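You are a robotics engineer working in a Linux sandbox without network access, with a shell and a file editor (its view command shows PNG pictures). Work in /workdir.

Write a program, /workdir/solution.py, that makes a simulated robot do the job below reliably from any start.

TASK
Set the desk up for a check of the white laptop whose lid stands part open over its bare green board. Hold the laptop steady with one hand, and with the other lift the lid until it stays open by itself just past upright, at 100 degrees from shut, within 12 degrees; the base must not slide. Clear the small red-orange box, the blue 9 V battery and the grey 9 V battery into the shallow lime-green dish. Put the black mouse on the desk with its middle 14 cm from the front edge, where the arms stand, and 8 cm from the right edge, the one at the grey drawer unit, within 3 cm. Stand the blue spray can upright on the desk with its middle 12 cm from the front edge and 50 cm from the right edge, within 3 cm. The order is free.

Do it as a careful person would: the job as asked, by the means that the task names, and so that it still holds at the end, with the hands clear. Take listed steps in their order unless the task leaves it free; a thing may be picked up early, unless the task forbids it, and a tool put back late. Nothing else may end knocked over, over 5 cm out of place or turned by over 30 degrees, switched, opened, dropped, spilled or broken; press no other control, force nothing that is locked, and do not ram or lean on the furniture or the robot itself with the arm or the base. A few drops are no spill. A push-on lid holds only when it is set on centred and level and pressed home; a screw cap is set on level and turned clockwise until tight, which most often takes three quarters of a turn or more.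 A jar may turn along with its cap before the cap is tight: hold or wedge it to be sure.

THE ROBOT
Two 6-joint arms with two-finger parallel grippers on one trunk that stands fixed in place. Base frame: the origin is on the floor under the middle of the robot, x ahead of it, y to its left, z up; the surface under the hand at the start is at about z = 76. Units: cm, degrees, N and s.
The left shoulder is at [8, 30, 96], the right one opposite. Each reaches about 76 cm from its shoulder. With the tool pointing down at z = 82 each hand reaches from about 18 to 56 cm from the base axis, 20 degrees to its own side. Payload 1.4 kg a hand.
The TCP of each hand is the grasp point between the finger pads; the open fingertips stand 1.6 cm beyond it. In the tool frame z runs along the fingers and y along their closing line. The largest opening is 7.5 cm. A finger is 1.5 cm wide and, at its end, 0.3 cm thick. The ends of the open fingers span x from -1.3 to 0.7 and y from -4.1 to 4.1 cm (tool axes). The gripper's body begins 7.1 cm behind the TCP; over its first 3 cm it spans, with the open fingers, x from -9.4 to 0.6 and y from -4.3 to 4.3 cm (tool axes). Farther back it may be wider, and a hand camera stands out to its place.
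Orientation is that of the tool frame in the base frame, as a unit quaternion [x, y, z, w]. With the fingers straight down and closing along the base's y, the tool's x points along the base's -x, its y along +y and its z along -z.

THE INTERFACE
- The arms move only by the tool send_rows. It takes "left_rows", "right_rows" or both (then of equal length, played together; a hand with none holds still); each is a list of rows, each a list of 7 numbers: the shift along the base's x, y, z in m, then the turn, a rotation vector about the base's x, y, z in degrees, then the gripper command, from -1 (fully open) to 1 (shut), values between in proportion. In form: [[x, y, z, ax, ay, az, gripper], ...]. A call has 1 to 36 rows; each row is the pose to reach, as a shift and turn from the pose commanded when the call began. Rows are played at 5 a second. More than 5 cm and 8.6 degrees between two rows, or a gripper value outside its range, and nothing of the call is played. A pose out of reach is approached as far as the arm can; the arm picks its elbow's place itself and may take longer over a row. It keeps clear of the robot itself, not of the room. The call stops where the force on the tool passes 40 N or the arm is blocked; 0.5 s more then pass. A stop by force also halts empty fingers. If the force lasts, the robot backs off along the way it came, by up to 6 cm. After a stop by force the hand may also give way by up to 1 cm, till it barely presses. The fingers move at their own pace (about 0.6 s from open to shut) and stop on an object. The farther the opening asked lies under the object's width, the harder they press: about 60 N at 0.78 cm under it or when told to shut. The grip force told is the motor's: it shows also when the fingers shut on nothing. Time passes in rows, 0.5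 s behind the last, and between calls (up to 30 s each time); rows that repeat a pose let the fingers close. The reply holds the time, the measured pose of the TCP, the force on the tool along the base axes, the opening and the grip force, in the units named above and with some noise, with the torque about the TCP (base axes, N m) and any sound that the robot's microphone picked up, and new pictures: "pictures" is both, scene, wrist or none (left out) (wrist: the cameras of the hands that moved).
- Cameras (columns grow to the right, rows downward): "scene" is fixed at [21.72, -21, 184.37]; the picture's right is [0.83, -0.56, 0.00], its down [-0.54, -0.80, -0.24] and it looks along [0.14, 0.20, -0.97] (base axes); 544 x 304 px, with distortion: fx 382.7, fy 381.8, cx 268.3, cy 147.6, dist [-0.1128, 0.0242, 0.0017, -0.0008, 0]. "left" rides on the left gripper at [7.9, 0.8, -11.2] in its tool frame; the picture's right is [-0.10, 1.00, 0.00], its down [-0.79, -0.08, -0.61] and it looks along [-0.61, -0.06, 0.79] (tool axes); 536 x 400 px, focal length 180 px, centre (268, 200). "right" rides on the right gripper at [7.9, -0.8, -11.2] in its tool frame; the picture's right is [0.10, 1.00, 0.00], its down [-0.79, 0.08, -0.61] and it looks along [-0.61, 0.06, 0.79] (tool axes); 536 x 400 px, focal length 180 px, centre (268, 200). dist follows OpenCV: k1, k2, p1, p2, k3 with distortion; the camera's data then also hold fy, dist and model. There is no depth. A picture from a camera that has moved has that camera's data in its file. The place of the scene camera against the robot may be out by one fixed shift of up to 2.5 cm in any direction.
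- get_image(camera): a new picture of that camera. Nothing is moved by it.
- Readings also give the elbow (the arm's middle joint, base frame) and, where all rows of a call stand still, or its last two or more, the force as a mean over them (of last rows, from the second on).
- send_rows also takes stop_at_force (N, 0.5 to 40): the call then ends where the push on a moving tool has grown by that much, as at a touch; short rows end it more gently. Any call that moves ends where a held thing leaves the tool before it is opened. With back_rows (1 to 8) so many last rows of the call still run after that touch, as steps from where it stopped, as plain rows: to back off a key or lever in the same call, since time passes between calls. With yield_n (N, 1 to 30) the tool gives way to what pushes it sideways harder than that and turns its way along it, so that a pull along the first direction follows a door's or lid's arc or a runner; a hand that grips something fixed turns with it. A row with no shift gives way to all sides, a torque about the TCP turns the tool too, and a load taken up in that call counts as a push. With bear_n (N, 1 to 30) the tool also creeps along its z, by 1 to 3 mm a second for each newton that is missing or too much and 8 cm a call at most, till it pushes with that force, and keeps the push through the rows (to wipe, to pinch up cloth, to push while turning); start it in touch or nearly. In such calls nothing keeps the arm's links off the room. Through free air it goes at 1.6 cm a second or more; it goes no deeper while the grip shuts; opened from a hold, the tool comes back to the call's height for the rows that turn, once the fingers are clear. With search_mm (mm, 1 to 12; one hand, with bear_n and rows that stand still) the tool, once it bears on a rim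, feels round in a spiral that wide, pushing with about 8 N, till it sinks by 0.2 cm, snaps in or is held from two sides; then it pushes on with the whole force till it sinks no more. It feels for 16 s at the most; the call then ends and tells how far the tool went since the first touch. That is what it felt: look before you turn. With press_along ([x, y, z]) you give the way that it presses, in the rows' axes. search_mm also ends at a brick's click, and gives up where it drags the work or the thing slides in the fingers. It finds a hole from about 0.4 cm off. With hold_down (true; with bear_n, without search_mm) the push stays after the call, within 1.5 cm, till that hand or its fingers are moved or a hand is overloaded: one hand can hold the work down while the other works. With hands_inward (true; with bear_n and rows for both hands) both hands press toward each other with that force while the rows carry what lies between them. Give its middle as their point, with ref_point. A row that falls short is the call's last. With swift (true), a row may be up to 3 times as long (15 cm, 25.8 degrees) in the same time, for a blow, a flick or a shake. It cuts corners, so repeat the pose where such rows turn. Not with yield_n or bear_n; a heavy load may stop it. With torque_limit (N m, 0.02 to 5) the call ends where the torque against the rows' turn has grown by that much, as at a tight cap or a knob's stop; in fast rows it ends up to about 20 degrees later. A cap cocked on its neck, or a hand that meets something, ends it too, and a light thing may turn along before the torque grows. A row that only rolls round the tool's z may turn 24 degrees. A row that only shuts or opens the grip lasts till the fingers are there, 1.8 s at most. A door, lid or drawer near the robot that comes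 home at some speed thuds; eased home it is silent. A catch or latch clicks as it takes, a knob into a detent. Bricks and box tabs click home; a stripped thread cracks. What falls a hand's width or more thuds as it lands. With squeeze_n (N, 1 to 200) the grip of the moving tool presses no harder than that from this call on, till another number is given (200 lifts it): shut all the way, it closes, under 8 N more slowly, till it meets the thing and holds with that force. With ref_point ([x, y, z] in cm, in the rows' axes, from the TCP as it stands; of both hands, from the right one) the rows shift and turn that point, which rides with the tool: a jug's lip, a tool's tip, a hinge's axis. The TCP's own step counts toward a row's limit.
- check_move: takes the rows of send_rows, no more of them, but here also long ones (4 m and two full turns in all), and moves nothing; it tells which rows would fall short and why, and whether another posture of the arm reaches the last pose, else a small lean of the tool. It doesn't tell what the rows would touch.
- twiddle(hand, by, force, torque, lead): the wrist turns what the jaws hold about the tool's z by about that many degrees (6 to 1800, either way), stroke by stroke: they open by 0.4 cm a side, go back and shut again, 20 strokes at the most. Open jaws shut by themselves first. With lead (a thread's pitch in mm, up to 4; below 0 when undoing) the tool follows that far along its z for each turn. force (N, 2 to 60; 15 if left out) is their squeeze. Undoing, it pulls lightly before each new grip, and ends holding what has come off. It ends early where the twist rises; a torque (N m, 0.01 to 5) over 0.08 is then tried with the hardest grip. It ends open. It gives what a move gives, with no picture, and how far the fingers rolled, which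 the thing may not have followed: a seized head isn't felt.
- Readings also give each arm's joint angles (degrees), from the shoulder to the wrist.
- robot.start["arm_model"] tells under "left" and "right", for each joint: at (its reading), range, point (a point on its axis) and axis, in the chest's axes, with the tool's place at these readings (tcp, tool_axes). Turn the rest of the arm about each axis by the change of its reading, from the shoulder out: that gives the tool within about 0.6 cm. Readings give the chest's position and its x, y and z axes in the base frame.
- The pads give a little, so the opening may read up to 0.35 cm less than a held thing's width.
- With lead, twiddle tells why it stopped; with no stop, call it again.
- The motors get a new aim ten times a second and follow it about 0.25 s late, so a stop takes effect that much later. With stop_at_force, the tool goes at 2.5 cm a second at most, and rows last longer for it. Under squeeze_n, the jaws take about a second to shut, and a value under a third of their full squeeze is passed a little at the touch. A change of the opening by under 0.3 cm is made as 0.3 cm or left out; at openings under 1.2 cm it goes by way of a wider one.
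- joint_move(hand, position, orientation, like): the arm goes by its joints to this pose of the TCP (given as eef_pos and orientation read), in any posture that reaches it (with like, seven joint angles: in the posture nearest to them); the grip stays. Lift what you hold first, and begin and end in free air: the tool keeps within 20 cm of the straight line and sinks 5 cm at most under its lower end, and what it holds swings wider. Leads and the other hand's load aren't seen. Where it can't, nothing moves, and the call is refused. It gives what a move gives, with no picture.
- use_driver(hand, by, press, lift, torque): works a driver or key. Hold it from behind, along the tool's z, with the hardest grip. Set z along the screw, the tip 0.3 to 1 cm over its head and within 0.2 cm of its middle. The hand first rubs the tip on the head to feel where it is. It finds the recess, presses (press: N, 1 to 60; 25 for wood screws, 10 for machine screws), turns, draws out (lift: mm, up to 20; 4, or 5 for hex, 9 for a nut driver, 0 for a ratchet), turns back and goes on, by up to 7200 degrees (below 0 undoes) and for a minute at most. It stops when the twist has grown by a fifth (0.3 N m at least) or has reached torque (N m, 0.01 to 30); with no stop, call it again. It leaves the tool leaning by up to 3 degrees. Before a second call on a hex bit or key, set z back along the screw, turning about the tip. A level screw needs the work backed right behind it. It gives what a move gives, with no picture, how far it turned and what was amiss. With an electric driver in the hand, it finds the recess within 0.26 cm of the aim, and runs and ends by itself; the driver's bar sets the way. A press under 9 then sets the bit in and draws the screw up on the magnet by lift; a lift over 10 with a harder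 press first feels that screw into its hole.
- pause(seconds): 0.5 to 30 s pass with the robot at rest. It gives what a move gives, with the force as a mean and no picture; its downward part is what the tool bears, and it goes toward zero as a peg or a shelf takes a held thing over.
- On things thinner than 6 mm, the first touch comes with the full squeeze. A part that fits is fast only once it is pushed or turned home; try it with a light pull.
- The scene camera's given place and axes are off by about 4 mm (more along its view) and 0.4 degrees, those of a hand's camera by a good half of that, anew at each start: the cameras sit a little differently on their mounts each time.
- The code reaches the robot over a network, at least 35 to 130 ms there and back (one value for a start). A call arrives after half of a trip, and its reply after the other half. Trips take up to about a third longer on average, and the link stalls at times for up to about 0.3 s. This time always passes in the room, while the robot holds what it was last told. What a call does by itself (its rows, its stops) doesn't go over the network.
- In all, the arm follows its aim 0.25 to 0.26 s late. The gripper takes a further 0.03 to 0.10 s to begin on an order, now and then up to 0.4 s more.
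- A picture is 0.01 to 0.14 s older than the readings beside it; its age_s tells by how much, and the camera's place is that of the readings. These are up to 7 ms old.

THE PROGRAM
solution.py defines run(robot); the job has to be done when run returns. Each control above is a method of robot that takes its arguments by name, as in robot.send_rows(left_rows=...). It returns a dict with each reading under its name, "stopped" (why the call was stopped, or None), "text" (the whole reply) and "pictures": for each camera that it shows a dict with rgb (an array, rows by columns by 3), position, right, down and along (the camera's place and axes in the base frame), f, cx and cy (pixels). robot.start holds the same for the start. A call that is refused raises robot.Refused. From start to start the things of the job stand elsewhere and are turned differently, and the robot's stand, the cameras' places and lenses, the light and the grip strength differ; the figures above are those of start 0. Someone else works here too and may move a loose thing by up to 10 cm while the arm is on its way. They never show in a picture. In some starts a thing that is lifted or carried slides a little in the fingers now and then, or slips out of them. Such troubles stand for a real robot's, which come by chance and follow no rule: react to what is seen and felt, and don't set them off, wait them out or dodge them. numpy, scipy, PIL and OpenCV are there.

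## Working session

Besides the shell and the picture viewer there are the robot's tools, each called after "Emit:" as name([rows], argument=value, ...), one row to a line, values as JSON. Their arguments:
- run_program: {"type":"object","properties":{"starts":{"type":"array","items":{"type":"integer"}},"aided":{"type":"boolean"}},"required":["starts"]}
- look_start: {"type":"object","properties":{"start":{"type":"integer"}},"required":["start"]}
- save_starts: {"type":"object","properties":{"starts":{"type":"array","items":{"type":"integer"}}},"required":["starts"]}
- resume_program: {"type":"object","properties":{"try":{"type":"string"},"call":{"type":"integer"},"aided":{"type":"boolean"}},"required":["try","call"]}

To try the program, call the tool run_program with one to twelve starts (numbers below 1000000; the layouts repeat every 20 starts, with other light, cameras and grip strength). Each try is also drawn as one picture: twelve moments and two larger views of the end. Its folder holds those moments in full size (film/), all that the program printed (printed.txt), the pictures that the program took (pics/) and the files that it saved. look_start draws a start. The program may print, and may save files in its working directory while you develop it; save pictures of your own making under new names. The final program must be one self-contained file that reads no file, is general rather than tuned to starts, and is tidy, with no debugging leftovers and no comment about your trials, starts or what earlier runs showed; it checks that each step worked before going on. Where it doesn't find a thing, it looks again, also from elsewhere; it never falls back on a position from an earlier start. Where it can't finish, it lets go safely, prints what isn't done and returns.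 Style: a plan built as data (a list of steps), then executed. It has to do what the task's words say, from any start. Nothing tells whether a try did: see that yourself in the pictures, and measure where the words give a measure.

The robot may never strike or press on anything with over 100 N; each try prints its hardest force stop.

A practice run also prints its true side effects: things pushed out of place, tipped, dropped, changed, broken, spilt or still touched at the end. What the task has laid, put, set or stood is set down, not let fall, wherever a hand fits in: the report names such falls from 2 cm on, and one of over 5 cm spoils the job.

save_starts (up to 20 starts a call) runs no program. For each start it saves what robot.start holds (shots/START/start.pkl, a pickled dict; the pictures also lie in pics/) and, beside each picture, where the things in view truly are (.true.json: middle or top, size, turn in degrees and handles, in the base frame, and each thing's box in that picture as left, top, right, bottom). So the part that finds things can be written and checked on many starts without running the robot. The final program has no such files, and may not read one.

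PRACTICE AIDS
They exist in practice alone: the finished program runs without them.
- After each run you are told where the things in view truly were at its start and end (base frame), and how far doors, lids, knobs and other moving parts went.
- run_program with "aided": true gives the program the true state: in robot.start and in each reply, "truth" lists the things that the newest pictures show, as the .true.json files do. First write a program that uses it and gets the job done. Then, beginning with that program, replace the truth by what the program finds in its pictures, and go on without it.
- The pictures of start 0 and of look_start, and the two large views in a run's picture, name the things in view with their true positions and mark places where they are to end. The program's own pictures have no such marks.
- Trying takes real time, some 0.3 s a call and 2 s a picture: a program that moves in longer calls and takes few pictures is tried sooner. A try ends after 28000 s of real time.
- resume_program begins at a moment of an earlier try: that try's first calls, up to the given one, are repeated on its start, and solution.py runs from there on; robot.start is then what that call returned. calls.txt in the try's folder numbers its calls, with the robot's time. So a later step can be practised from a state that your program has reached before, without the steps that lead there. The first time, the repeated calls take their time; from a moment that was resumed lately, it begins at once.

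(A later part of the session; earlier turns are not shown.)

```bash
cd /workdir; cat dev/debug.py; cat tmp/ed.py tmp/ds.py tmp/rp.py tmp/calls.py tmp/held.py tmp/t11.py; ls runs; cat runs/009_start1/debug.txt
```

```text
# ================================================================ DEBUG HARNESS (not in the final file)
import pickle, time, traceback, copy as _copy
np.set_printoptions(precision=2,suppress=True,linewidth=220)
_NAMES={'small orange box':BOX,'wireless mouse':MOUSE,'green parts dish':DISH,'contact cleaner can':CAN,'opened laptop':LAPTOP}
class Spy:
    def __init__(s,robot): s.r=robot; s.start=robot.start; s.Refused=robot.Refused; s.log=[('start',{},robot.start)]; s.truth=robot.start.get('truth',[]); s.clock=0; s.pic=0
    def __getattr__(s,n):
        def f(**kw):
            r=getattr(s.r,n)(**kw); s.log.append((n,kw,r)); s.clock=r.get('clock',s.clock)
            if r.get('pictures'): s.truth=r.get('truth',[]); s.fresh.extend(s.truth)
            if r.get('stopped'): print('   STOPPED',len(s.log)-1,r['stopped'][:200])
            if n=='send_rows':
                for k in r:
                    if 'sound' in k or 'heard' in k: print('   SOUND',len(s.log)-1,k,r[k])
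            return r
        return f
SPY=None; SNAP=[]
def _tag(): return f'[{len(SPY.log)-1:3d} t={SPY.clock:5.1f}]'
def _true(name,near):
    c=[x for x in SPY.fresh if (_NAMES.get(x['name'])==name or (x['name']=='9 V battery' and name in(BLUE_CELL,GREY_CELL))) and 'centre' in x]
    return min(c[::-1],key=lambda x:np.linalg.norm(np.array(x['centre'])-near).round(1)) if c else None
_update=Eyes.update
def _u(self,views,wanted):
    old=dict(self.things); t0=time.time()
    SNAP.append(dict(call=len(SPY.log)-1,views=[(v.position,v.axes,np.packbits(v.hidden)) for v in views],wanted=list(wanted),things={n:(t.position,t.axes,t.lid) for n,t in old.items()},desk=(self.desk.corner,self.desk.yaw)))
    m=_update(self,views,wanted); o=''
    for n,t in self.things.items():
        if t is not old.get(n):
            o+=f' | {n[:4]} {t.middle[0]:.1f},{t.middle[1]:.1f} {t.yaw:.0f}'+('' if t.upright else ' LY')+(f' lid {t.lid:.0f}' if n==LAPTOP else '')+('' if n in wanted else ' !MOVED')
            x=_true(n,t.middle)
            if x: e=t.middle-x['centre']; o+=f' (e {e[0]:.1f},{e[1]:.1f} {wrap(t.yaw-x["yaw"]-{LAPTOP:90,CAN:180}.get(n,0),360 if n==CAN else 180):.0f})'
    print(_tag(),'look',len(views),o,'MISSING %s'%m if m else '',f'{time.time()-t0:.1f}s'); SPY.fresh=[]
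    return m
Eyes.update=_u
_align=align
def align(*a):
    c=_align(*a)
    if c is None: print(_tag(),'  ALIGN FAILED')
    elif np.linalg.norm(c[:3])>1.0 or np.linalg.norm(c[3:])>3: print(_tag(),'  align',c)
    return c
_choose=Hands.choose_grip
def _c(self,*a):
    t0=time.time(); g=_choose(self,*a); print(_tag(),'  grip',g.arm.side,g.pose.round(1),'open',round(g.opening,1),'merit',round(g.merit,1),f'{time.time()-t0:.1f}s'); return g
Hands.choose_grip=_c
_lower=Drive.lower
def _l(self,arm,pose):
    a=arm.pose()-pose; n=len(SPY.log); r=_lower(self,arm,pose); e=arm.pose()-pose; e[3:]=wrap(e[3:])
    print(_tag(),'  lower',arm.side,pose.round(1),'from',a[:2].round(2),'miss',e.round(2),'calls',len(SPY.log)-n,'F',arm.force); return r
Drive.lower=_l
_jaws=Drive.set_jaws
def _j(self,arm,opening,**k):
    r=_jaws(self,arm,opening,**k)
    if PICS and arm.pose()[2]<86: SPY.get_image(camera=arm.side)
    print(_tag(),'  jaws',arm.side,round(opening,1),'->',arm.opening); return r
Drive.set_jaws=_j
_route=Room.route
def _r(self,*a):
    t0=time.time(); r=_route(self,*a)
    if len(r)>1 or time.time()-t0>1: print(_tag(),'  route',self.arm.side,self.arm.pose().round(0),*[p.round(0) for p in r],f'{time.time()-t0:.1f}s')
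    return r
Room.route=_r
_send=Drive.send
def _se(self,arm,*a,**k):
    r=_send(self,arm,*a,**k)
    if __import__('sys')._getframe(1).f_code.co_name=='pressing': print(_tag(),'  lean',arm.pose().round(1),arm.force)
    return r
Drive.send=_se
_allv=Eyes.all_views
def _av(self):
    new=self.desk is None; v=_allv(self)
    if new: print('desk',self.desk,'shift',self.scene_shift,[(a.shift_error,a.wrist_error) for a in self.arms])
    return v
Eyes.all_views=_av
PICS=False
_run=run
def run(robot):
    global SPY
    SPY=Spy(robot); SPY.fresh=[]; t0=time.time()
    try: _run(SPY)
    except Exception: traceback.print_exc(file=__import__('sys').stdout)
    finally:
        print('END',_tag(),f'real {time.time()-t0:.0f}s')
        pickle.dump((SPY.log,SNAP),open('log.pkl','wb'))
_run2=run
def run(robot):
    import builtins,sys,io
    out=sys.stdout; buf=io.StringIO(); sys.stdout=buf
    try: _run2(robot)
    finally:
        sys.stdout=out; t=buf.getvalue(); open('debug.txt','w').write(t)
        print('\n'.join(l[:150] for l in t.split('\n') if l.startswith(('Trouble','NOT','END','Trace','  File')) or 'Error' in l))
import os; os.chdir('/workdir')
def sub(f,a,b,n=1):
    s=open(f).read(); assert s.count(a)>=1,(f,a); open(f,'w').write(s.replace(a,b,n))
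def between(f,a,b,new):
    s=open(f).read(); i=s.index(a); j=s.index(b,i) if b else len(s); open(f,'w').write(s[:i]+new+s[j:])
P1,P2,P3,P4A,P4B,P4C,P5,P6,P7=('dev/p1_geometry.py','dev/p2_robot.py','dev/p3_things.py','dev/p4a_view.py','dev/p4b_find.py','dev/p4c_eyes.py','dev/p5_motion.py','dev/p6_grips.py','dev/p7_job.py')
import sys; sys.path.insert(0,'/workdir/tmp')
from util import *
import time
exec(''.join(open(f).read() for f in sorted(glob.glob('/workdir/dev/p[1-7]*.py'))))
def truth(T):
    out={}; cells=[]
    for x in T:
        n=x['name']
        if 'centre' not in x or 'yaw' not in x: continue
        c=x['centre']; m={'small orange box':BOX,'wireless mouse':MOUSE,'green parts dish':DISH,'contact cleaner can':CAN,'opened laptop':LAPTOP}.get(n)
        if m: out[m]=resting(m,c[0],c[1],turn('Z',x['yaw']+{LAPTOP:90,CAN:180}.get(m,0)))
        if n=='9 V battery': cells.append(x)
    lap=out[LAPTOP]; lap.lid=55
    for x in cells:
        m=BLUE_CELL if x['centre'][1]>lap.position[1]+14 else GREY_CELL
        out[m]=resting(m,*x['centre'][:2],turn('Z',x['yaw']))
    return out,Desk(lap.position-[36.2,19.7,0],0.)
def sets():
    "yield (tag, start, reading, {cam:picture}, truth list)"
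    for f in sorted(glob.glob('/workdir/runs/006_start*/log.pkl')):
        L=pickle.load(open(f,'rb')); s=int(f.split('start')[1].split('/')[0]); k=0; pics={}
        for n,kw,r in L:
            if n=='send_rows': last=r
            if n=='get_image':
                pics.update(r['pictures'])
                if len(pics)==3: yield f'{s}.{k}',L[0][2],last,pics,load(s)[1]; k+=1; pics={}
def starts(r=range(40)):
    for s in r:
        st,T=load(s); yield f'{s}.s',st,st,st['pictures'],T
from ds import *
from mont import mont
from zoom import zoom
def replay(run):
    f=glob.glob(f'/workdir/runs/{run}*/log.pkl')[0]; return pickle.load(open(f,'rb'))
def snap(L,S,call,k=0):
    s=[x for x in S if x['call']==call][k]
    pics=[(i,c,p) for i,(n,kw,r) in enumerate(L[:call+1]) if n=='get_image' for c,p in r['pictures'].items()][-len(s['views']):]
    V=[]
    for (i,c,p),(pos,ax,hid) in zip(pics,s['views']):
        v=View(p); v.position,v.axes=pos,ax; v.hidden=np.unpackbits(hid)[:v.light.size].reshape(v.light.shape)>0; v.rgb=p['rgb']; v.cam=c; v.call=i; v.truth=L[i][2].get('truth'); v.judge_colours(); V.append(v)
    desk=Desk(*s['desk'])
    for v in V: v.plain=v.outline([desk.top().vertices()])&~v.outline([z.vertices() for z in desk.furniture()],1)
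    T={n:Thing(n,*x) for n,x in s['things'].items()}
    return V,desk,T,s['wanted']
def crop(v,point,things=(),img=None,size=14,out=300):
    u=v.project(np.array(point,float)); r=int(size*v.focal[0]/np.linalg.norm(point-v.position)/2)+4; s=out/2/r
    M=np.array([[s,0,out/2-s*u[0]],[0,s,out/2-s*u[1]]])
    im=v.rgb[...,::-1] if img is None else np.uint8(np.dstack([img]*3)*255)
    im=cv2.warpAffine(np.ascontiguousarray(im),M,(out,out),flags=cv2.INTER_CUBIC if img is None else cv2.INTER_NEAREST)
    for t in things:
        for h in t.hulls(): cv2.polylines(im,[cv2.convexHull(np.int32((v.project(h)@M[:,:2].T+M[:,2])*4))],True,(255,255,0),1,shift=2)
    return im
def rates(f,t):
    whole,wider=(f.sums(t,m)[...,0] for m in(0.,1.)); body,judged,marked,_=whole.sum(0)+1e-3; ring=(wider-whole).sum(0)+1e-3
    return f'mid {t.middle} yaw {t.yaw:.0f} up {t.upright} rate {np.array(f.rate(t))} body {body/judged:.2f} apart {(ring[1]-ring[0])/(ring[1]+.3*(ring[3]-ring[1])):.2f} mark {marked/judged:.2f}'
from rp import *
run,a,b=sys.argv[1],int(sys.argv[2]),int(sys.argv[3]); L,S=replay(run); st=L[0][2]; ims=[]
for i in range(a,b+1):
    n,kw,r=L[i]
    if n=='send_rows':
        s='left' if 'left_rows' in kw else 'right'; arm=Arm(s,st); arm.read(r); R=np.array(kw[s+'_rows'])
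        print(i,s[0],f't={r["clock"]}',len(R),'d',(R[-1,:3]*100).round(1),'pose',arm.pose().round(1),'F',arm.force,'w',arm.opening,'J',r[s+'_joint angles'] if len(sys.argv)>4 else '',(r['stopped'] or '')[:60])
    else:
        for c,p in r['pictures'].items(): im=p['rgb'][...,::-1].copy(); cv2.putText(im,f'{i} {c}',(5,20),0,.6,(0,255,255),2); ims.append(im)
if ims: mont(ims,min(3,len(ims)),'a.png')
from rp import *
ims=[]
for run in sys.argv[1:]:
    L,S=replay(run); w={'left':7.5,'right':7.5}; cmd={'left':0,'right':0}
    for i,(n,kw,r) in enumerate(L):
        if n=='send_rows':
            for s in w:
                w[s]=r[s+'_grip_width']
                if s+'_rows' in kw: cmd[s]=kw[s+'_rows'][-1][-1]
        if n=='get_image' and kw['camera']!='scene':
            s=kw['camera']
            if cmd[s]==1 and w[s]>1:
                im=cv2.resize(r['pictures'][s]['rgb'][100:260,200:340,::-1],None,fx=1.6,fy=1.6,interpolation=cv2.INTER_CUBIC); im=np.uint8(255*(im/255.)**.7)
                cv2.putText(im,f'{run[-2:]} {i} {s[0]} {w[s]}',(2,14),0,.5,(0,255,255),1); ims.append(im)
                t=[x for x in r.get('truth',[]) if 'centre' in x and x['centre'][2]>77.3 and x['name'] in('9 V battery','small orange box','wireless mouse','contact cleaner can')]
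                p=r['pictures'][s]; v=View(p); a=Arm(s,L[0][2]); a.read([e for e in L[:i] if e[0]=='send_rows'][-1][2])
                t=sorted(t,key=lambda x:np.linalg.norm(x['centre']-a.read_position))[:1]
                print(run,i,s,w[s],[(x['name'][:8],(x['centre']-a.read_position).round(1)) for x in t])
mont(ims,7,'a.png')
# offline planning test with true things
from ds import *
class R:
    Refused=ValueError
for s in map(int,sys.argv[1:]):
    st,T=load(s); r=R(); r.start=st; H=Hands(r); E=H.eyes; E.things,E.desk=truth(T)
    def put(a,p): a.read_position,a.read_axes=p[:3].copy(),tool_axes(p)
    def go(a,route,step=3,within=None):
        if len(route)>1 and step!=1.5: print('      route',a.pose().round(0),*[p.round(0) for p in route])
        put(a,route[-1]); a.opening=a.jaws if not a.held else a.opening
    H.drive.move=go; H.drive.follow=go
    for a in H.arms: put(a,VANTAGES[0]*MIRROR[a.side])
    print('start',s)
    for step in PLAN[:5]:
      try:
        t0=time.time(); g=H.choose_grip(step,H.arms,3); t1=time.time()-t0; a=g.arm; a.jaws=g.opening
        H.travel(a,overhead(H.room(a),g.above)); H.travel(a,g.above,.5); put(a,g.pose); a.opening=g.width; th=E.things.pop(step.name); a.take(th); put(a,raised(g.pose,CARRY_HEIGHT))
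        rel=best_release(H.room(a),a.held,g.width,set_down_axes(th),*step.spots(E)); H.travel(a,raised(rel.pose,CARRY_HEIGHT)); put(a,rel.pose); H.forget_load(a); a.opening=a.jaws=rel.opening; put(a,rel.above); H.park(a)
        d=E.things[DISH]; t=E.things[step.name]
        print(f'  {step.name[:5]:5s} {a.side[0]}',g.pose.round(0),f'{g.opening:.1f} m={g.merit:.1f} ->',rel.pose.round(0),f'{rel.opening:.1f} m={rel.merit:.1f}',((t.middle-d.position)@d.axes)[:2].round(1) if step.watched else E.desk.measure(t.middle).round(1),f'{t1:.1f}s {time.time()-t0:.1f}s')
      except Trouble as e: print('  TROUBLE',step.name,e)
    h,l=H.arms; lap=E.things[LAPTOP]
    for a in H.arms: a.opening=a.jaws=0
    room=H.room(h,LAPTOP); room.solids.append(lap.solids()[1]); p=holding_pose(room,lap); H.travel(h,overhead(room,p)); H.travel(h,raised(p,3),.5); put(h,p)
    rm=H.room(l,LAPTOP); arc=lifting_arc(rm,lap,100); H.travel(l,arc[0]-np.r_[8*heading(arc[0,3]),0,0,0])
    print('  hold',p.round(0),room.slack(p[None]).round(0),room.gaps(p[None],hand_balls(0)).round(1),'arc',arc[0].round(0),arc[-2].round(0),rm.slack(arc).min().round(0),rm.gaps(arc,hand_balls(0)).min().round(1))
002_start0
003_start0
004_start0
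005_start0
006_start1
006_start2
006_start3
006_start4
006_start5
006_start6
008_start0
009_start0
009_start1
009_start2
009_start3
[  5 t=  9.6]   align [-0.3   1.98  0.54  1.87 -3.95  0.06]
[  5 t=  9.6]   align [0.6  1.75 0.18 3.93 1.01 0.31]
desk Desk(corner=array([ 25.25, -30.  ,  76.  ]), yaw=np.float64(0.0)) shift [-0.15 -1.87 -0.  ] [(array([-0.38,  0.27,  0.54]), array([-4.38,  0.33,  0.02])), (array([0.52, 0.04, 0.16]), array([2.54, 3.36, 0.12]))]
[  5 t=  9.6] look 3  | lapt 61.6,-10.2 -10 lid 54 (e -0.1,-0.9 0) | dish 35.0,-0.2 76 (e 0.2,-1.0 -0) | spra 52.4,27.0 171 (e -0.4,-0.8 21) | mous 29.9,-20.1 12 (e 0.2,-1.2 4) | red- 36.6,12.8 51 (e 0.0,-1.0 6) | blue 59.1,15.9 -86 (e -0.2,-1.1 -5) | grey 47.2,-5.3 50 (e 0.2,-1.0 -16)  1.5s
Step: put the red-orange box into the dish
[  5 t=  9.6]   grip left [ 36.4  13.   78.  -38.8  10.    0. ] open 5.8 merit 4.8 1.7s
[  7 t= 15.5]   align [-0.08 -1.66 -0.11  0.25  0.31  0.04]
[  7 t= 15.5] look 1  | red- 36.5,12.8 41 (e -0.1,-1.0 -4)  0.1s
[  7 t= 15.5]   grip left [ 36.3  13.1  78.  -48.7  10.    0. ] open 5.8 merit 5.0 0.4s
[  9 t= 18.2] look 1  | red- 36.6,12.8 51 (e 0.0,-1.0 6)  0.1s
[  9 t= 18.2]   grip left [ 36.4  13.   78.  -38.8  10.    0. ] open 5.8 merit 5.4 0.4s
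[ 12 t= 23.0]   lower left [ 36.4  13.   78.  -38.8  10.    0. ] from [-0.22  0.15] miss [ 0.15 -0.05  0.14  0.35  0.55 -0.01] calls 1 F [0.2 0.  2. ]
[ 13 t= 26.1]   jaws left 0 -> 2.34
[ 16 t= 30.9] look 1  | dish 34.8,-0.3 76 (e 0.0,-1.1 0)  0.1s
[ 19 t= 35.4]   lower left [ 35.7   3.7  78.1 -98.5  10.3  -0.1] from [-0.07 -0.03] miss [ 0.13 -0.02  0.19  0.04  0.15  0.28] calls 2 F [ 1.3 -0.7  3.4]
[ 20 t= 37.2]   jaws left 5.7 -> 5.74
[ 26 t= 44.7]   align [-1.83  0.58  0.02  0.24 -0.53 -0.06]
[ 26 t= 44.7] look 3  | lapt 61.7,-10.2 -10 lid 54 (e -0.0,-0.9 0) | dish 35.0,-0.3 76 (e 0.2,-1.1 -1) | spra 52.4,27.0 171 (e -0.4,-0.8 21) | mous 29.9,-20.1 15 (e 0.2,-1.2 6) | blue 59.2,15.9 -81 (e -0.1,-1.1 -0) | grey 47.2,-5.3 75 (e 0.2,-1.0 9) | red- 35.7,3.1 -24 (e 0.2,-0.9 -18)  0.6s
Step: put the blue battery into the dish
[ 26 t= 44.7]   grip left [ 59.1  16.4  79.9 -81.2  50.    0. ] open 5.2 merit 0.7 0.2s
[ 28 t= 49.5]   align [ 1.44 -0.51  1.58 -0.13 -3.1   0.42]
[ 28 t= 49.5] look 1  | blue 59.7,15.7 10 (e 0.4,-1.3 -89)  0.1s
[ 28 t= 49.5]   grip left [ 59.6  16.2  79.9 -80.   50.    0. ] open 6.0 merit 1.0 0.3s
[ 28 t= 49.5]   route left [ 58.  16.  93. -83.  50.   3.] [ 60.  16.  86. -80.  50.   0.] [ 60.  16.  83. -80.  50.   0.] 0.1s
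[ 30 t= 52.2]   align [-1.43 -0.42 -1.96 -0.23  2.89 -0.49]
[ 30 t= 52.2] look 1  | blue 45.9,7.6 -20 (e -1.1,11.9 -86)  0.2s
[ 30 t= 52.2]   grip left [ 45.6   7.7  78.7 -20.   10.    0. ] open 5.2 merit 4.8 0.5s
[ 30 t= 52.2]   route left [ 58.  16.  81. -77.  50.  -4.] [ 60.  21.  81. -53.  47.  -4.] [ 58.  21.  83. -47.  30.  -2.] [ 55.  18.  87. -40.  24.  -1.] [ 46.   8.  83. -20.  10.   0.] 2.5s
[ 32 t= 60.7] look 1  | blue 59.1,16.1 -51 (e -0.3,-1.0 33)  0.2s
[ 32 t= 60.7]   grip left [58.7 15.8 79.9 38.8 40.   0. ] open 6.0 merit 1.2 0.4s
[ 34 t= 65.8] look 1  | blue 59.2,16.1 -89 (e -0.2,-1.0 -5)  0.1s
Trouble: there is no room to take the blue battery and set it down
[ 39 t= 73.0]   align [-1.19  1.81 -0.18  0.55 -0.86  0.26]
[ 39 t= 73.0] look 3  | lapt 61.7,-10.2 -10 lid 54 (e -0.0,-0.9 0) | dish 35.0,-0.1 79 (e 0.2,-0.9 2) | spra 52.4,27.0 171 (e -0.4,-0.8 21) | mous 29.9,-20.1 14 (e 0.2,-1.2 5) | blue 59.2,16.1 -82 (e -0.2,-1.0 2) | grey 47.2,-5.2 53 (e 0.2,-0.9 -14) | red- 35.6,2.9 -96 (e 0.1,-1.1 90)  0.5s
Step: put the blue battery into the dish
[ 39 t= 73.0]   grip left [ 59.1  16.6  79.9 -82.5  50.    0. ] open 5.2 merit 0.4 0.2s
[ 41 t= 77.7] look 1  | blue 59.8,15.8 7 (e 0.4,-1.3 -88)  0.1s
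Trouble: there is no room to take the blue battery and set it down
[ 45 t= 81.1] look 3  | lapt 61.7,-10.2 -10 lid 54 (e -0.0,-0.9 0) | dish 35.0,-0.3 76 (e 0.2,-1.1 -1) | spra 52.4,26.9 171 (e -0.4,-0.9 21) | mous 29.9,-20.1 12 (e 0.2,-1.2 4) | blue 59.2,16.1 -84 (e -0.2,-1.0 0) | grey 47.2,-5.3 72 (e 0.2,-1.0 6) | red- 35.6,2.9 2 (e 0.1,-1.1 8)  0.5s
Step: put the grey battery into the dish
[ 45 t= 81.1]   grip right [47.1 -5.7 78.7 72.5 10.   0. ] open 5.2 merit 5.0 1.1s
[ 47 t= 86.8]   align [-0.08 -2.22 -0.66 -1.12  0.27  0.11]
[ 47 t= 86.8] look 1  | grey 47.1,-5.4 63 (e 0.1,-1.1 -4)  0.1s
[ 47 t= 86.8]   grip right [47.  -5.7 78.7 62.5 10.   0. ] open 5.2 merit 5.2 0.4s
[ 49 t= 89.2] look 1  | grey 47.1,-5.4 64 (e 0.1,-1.1 -2)  0.1s
[ 49 t= 89.2]   grip right [47.  -5.7 78.7 63.8 10.   0. ] open 5.2 merit 6.1 0.4s
[ 51 t= 93.2]   lower right [47.  -5.7 78.7 63.8 10.   0. ] from [ 0.04 -0.  ] miss [-0.13  0.06 -0.06  0.09  0.16  0.26] calls 1 F [1.2 0.7 1.5]
[ 52 t= 96.4]   jaws right 0 -> 1.69
[ 56 t=101.5] look 1  | dish 34.8,-0.1 -102 (e 0.0,-0.9 0)  0.1s
[ 59 t=106.1]   lower right [33.8 -4.1 78.6 63.7 10.2  0.4] from [0.1  0.12] miss [ 0.3   0.38  0.18 -0.2   0.79 -0.3 ] calls 2 F [1.9 1.7 3.4]
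[ 60 t=107.9]   jaws right 5.1 -> 5.09
[ 66 t=115.2]   align [ 2.2   1.03  0.51  0.77 -1.09  0.21]
[ 66 t=115.2] look 3  | lapt 61.7,-10.0 -10 lid 54 (e -0.0,-0.7 0) | dish 35.1,-0.0 76 (e 0.3,-0.8 -1) | spra 52.5,27.0 171 (e -0.3,-0.8 21) | mous 29.9,-20.2 11 (e 0.2,-1.3 2) | blue 59.2,16.0 -82 (e -0.2,-1.1 2) | red- 35.6,2.9 -5 (e 0.1,-1.1 1) | grey 34.5,-3.1 76 (e -0.0,-0.9 13)  0.4s
Step: stand the mouse 14 cm from the front and 8 cm from the right
[ 66 t=115.2]   grip right [ 30.  -20.6  78.  101.2  10.    0. ] open 7.5 merit 3.9 0.4s
[ 68 t=120.0]   align [-0.63 -1.36 -0.31 -0.56 -0.03 -0.29]
[ 68 t=120.0] look 1  | mous 29.8,-20.1 7 (e 0.1,-1.2 -2)  0.1s
[ 68 t=120.0]   grip right [ 29.9 -20.5  78.   97.5  10.    0. ] open 7.5 merit 4.1 0.3s
[ 70 t=122.7] look 1  | mous 29.9,-20.1 6 (e 0.2,-1.2 -3)  0.1s
[ 70 t=122.7]   grip right [ 29.9 -20.5  78.   96.2  10.    0. ] open 7.5 merit 5.0 0.5s
[ 72 t=126.3]   lower right [ 29.9 -20.5  78.   96.2  10.    0. ] from [ 0.03 -0.03] miss [-0.23 -0.09 -0.13  0.09 -0.14  0.46] calls 1 F [-0.4 -0.6  2.1]
[ 73 t=129.3]   jaws right 0 -> 4.46
[ 76 t=133.2] look 1   0.1s
[ 78 t=136.9]   lower right [ 39.3 -22.5  77.6  96.1   9.8   0.4] from [-0.05  0.02] miss [ 0.05 -0.09  0.22 -0.26 -0.01  0.05] calls 1 F [0.1 0.6 3. ]
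[ 79 t=138.7]   jaws right 7.5 -> 7.46
[ 85 t=145.9]   align [ 1.    0.75  0.31  0.16 -0.31 -0.47]
[ 85 t=145.9] look 3  | lapt 61.7,-10.1 -10 lid 55 (e -0.0,-0.8 0) | dish 35.1,-0.4 78 (e 0.3,-1.2 0) | spra 52.5,27.0 171 (e -0.3,-0.8 21) | blue 59.2,16.0 -84 (e -0.2,-1.1 0) | red- 35.6,2.9 -5 (e 0.1,-1.1 1) | grey 34.5,-3.1 76 (e -0.0,-0.9 13) | mous 39.5,-21.9 12 (e 0.3,-1.0 4)  0.6s
Step: stand the spray can 12 cm from the front and 50 cm from the right
[ 85 t=145.9]   grip left [ 52.2  27.3  83.7 315.   20.    0. ] open 7.5 merit 3.4 0.5s
[ 87 t=150.3] look 1  | spra 52.6,26.9 171 (e -0.2,-0.9 21)  0.1s
[ 87 t=150.3]   grip left [ 52.3  27.2  83.7 315.   20.    0. ] open 7.5 merit 4.2 0.3s
[ 89 t=155.1]   lower left [ 52.3  27.2  83.7 315.   20.    0. ] from [-0.03  0.1 ] miss [0.04 0.08 0.04 0.12 0.18 0.28] calls 1 F [ 1.1 -0.2  2.1]
[ 90 t=158.2]   jaws left 0 -> 4.52
[ 94 t=163.6] look 1   0.0s
[ 96 t=167.2]   lower left [ 36.9  20.4  83.2 -50.6  19.9  -0.5] from [0.15 0.03] miss [-0.02  0.11  0.26  0.05  0.37  0.37] calls 1 F [ 0.4 -0.8  1.3]
[ 97 t=169.1]   jaws left 6.7 -> 6.72
[102 t=173.9]   align [-0.76  0.85 -0.14 -0.   -0.35 -0.02]
[102 t=173.9] look 3  | lapt 61.7,-10.1 -10 lid 54 (e -0.0,-0.8 0) | dish 34.9,-0.3 78 (e 0.1,-1.1 0) | blue 59.2,16.1 -85 (e -0.2,-1.0 -1) | red- 35.8,3.0 -18 (e 0.3,-1.0 -12) | grey 34.5,-3.1 79 (e -0.0,-0.9 16) | mous 39.5,-21.9 12 (e 0.3,-1.0 4) | spra 37.1,19.9 165 (e -0.1,-1.0 21)  0.6s
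Step: hold the laptop and lift its lid to 100 degrees
[103 t=179.3]   jaws left 0 -> 0.0
[104 t=183.8]   jaws right 0 -> 0.0
[106 t=191.0]   align [-0.43 -1.84  0.39  0.86  0.72 -0.06]
[106 t=191.0] look 1   0.0s
[110 t=195.4] look 1   0.0s
[114 t=200.5]   lower left [ 54.1  -3.6  78.5  57.5  -0.  -28. ] from [0.05 0.01] miss [ 0.2  -0.05  0.21  0.07 -0.1  -0.5 ] calls 2 F [ 2.3 -0.1  3.2]
[115 t=202.9]   lean [ 54.1  -3.5  78.5  57.8   0.2 -27.5] [-4.6  2.8 13.1]
[121 t=220.4]   lean [ 54.7  -3.9  78.4  58.    0.3 -29.3] [-3.5  2.7  9.1]
[122 t=221.4]   lean [ 54.9  -3.9  78.5  58.1   0.2 -29.7] [ 3.8 -1.4  6.3]
[123 t=222.4]   lean [ 54.9  -4.   78.6  58.    0.  -30. ] [ 3.4 -2.2  3.7]
[124 t=223.4]   lean [ 54.9  -4.   78.7  58.1  -0.1 -30.2] [ 7.2 -3.5  1.3]
[125 t=225.1]   route right [ 64. -22.  94.  18.  82.  -5.] [ 55. -26.  99.  25.  72.  -3.] [ 49. -27.  98.  28.  59.  -3.] [ 43. -29.  99.  51.  45.  -1.] [ 31. -35. 100.  58.  30.  -0.] 0.1s
[131 t=239.6]   align [-1.38  1.49 -0.39  0.19 -1.01  0.22]
[131 t=239.6] look 3  | lapt 62.9,-9.9 -5 lid 100 (e -0.1,-1.1 0) | dish 34.9,-0.4 78 (e 0.1,-1.2 0) | blue 59.2,16.2 -88 (e -0.2,-0.9 -4) | red- 35.7,3.0 -16 (e 0.2,-1.0 -10) | grey 34.5,-3.2 76 (e -0.0,-1.0 13) | mous 39.5,-21.9 12 (e 0.3,-1.0 4) | spra 37.1,19.9 165 (e -0.1,-1.0 21)  0.5s
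Step: put the blue battery into the dish
Trouble: there is no room to take the blue battery and set it down
[134 t=239.6] look 3  | lapt 62.9,-9.7 -4 lid 100 (e -0.1,-0.9 1) | dish 34.9,-0.5 78 (e 0.1,-1.3 0) | blue 59.2,16.2 -88 (e -0.2,-0.9 -4) | red- 35.7,3.1 -19 (e 0.2,-0.9 -13) | grey 34.5,-3.1 76 (e -0.0,-0.9 13) | mous 39.5,-21.9 10 (e 0.3,-1.0 1) | spra 37.1,19.9 165 (e -0.1,-1.0 21)  0.5s
Step: put the blue battery into the dish
Trouble: there is no room to take the blue battery and set it down
[137 t=239.6] look 3  | lapt 62.9,-9.8 -5 lid 100 (e -0.1,-1.0 0) | dish 35.0,-0.4 78 (e 0.2,-1.2 0) | blue 59.2,16.2 -86 (e -0.2,-0.9 -2) | red- 35.7,3.1 -18 (e 0.2,-0.9 -12) | grey 34.5,-3.1 76 (e -0.0,-0.9 13) | mous 39.5,-21.9 12 (e 0.3,-1.0 4) | spra 37.1,19.9 165 (e -0.1,-1.0 21)  0.5s
Step: put the blue battery into the dish
Trouble: there is no room to take the blue battery and set it down
[140 t=239.6] look 3  | lapt 62.9,-9.8 -5 lid 100 (e -0.1,-1.0 0) | dish 35.0,-0.4 78 (e 0.2,-1.2 0) | blue 59.2,16.2 -86 (e -0.2,-0.9 -2) | red- 35.7,3.0 0 (e 0.2,-1.0 6) | grey 34.5,-3.1 76 (e -0.0,-0.9 13) | mous 39.5,-21.9 12 (e 0.3,-1.0 4) | spra 37.1,19.9 165 (e -0.1,-1.0 21)  0.6s
Step: put the blue battery into the dish
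Trouble: there is no room to take the blue battery and set it down
[143 t=239.6] look 3  | lapt 62.9,-9.7 -4 lid 100 (e -0.1,-0.9 1) | dish 35.0,-0.3 78 (e 0.2,-1.1 0) | blue 59.2,16.2 -86 (e -0.2,-0.9 -2) | red- 35.6,3.0 0 (e 0.1,-1.0 6) | grey 34.5,-3.1 79 (e -0.0,-0.9 16) | mous 39.5,-21.9 10 (e 0.3,-1.0 1) | spra 37.0,19.8 165 (e -0.2,-1.1 21)  0.5s
Done: put the red-orange box into the dish
NOT done: put the blue battery into the dish
Done: put the grey battery into the dish
Done: stand the mouse 14 cm from the front and 8 cm from the right
Done: stand the spray can 12 cm from the front and 50 cm from the right
Done: hold the laptop and lift its lid to 100 degrees
END [143 t=239.6] real 255s
```

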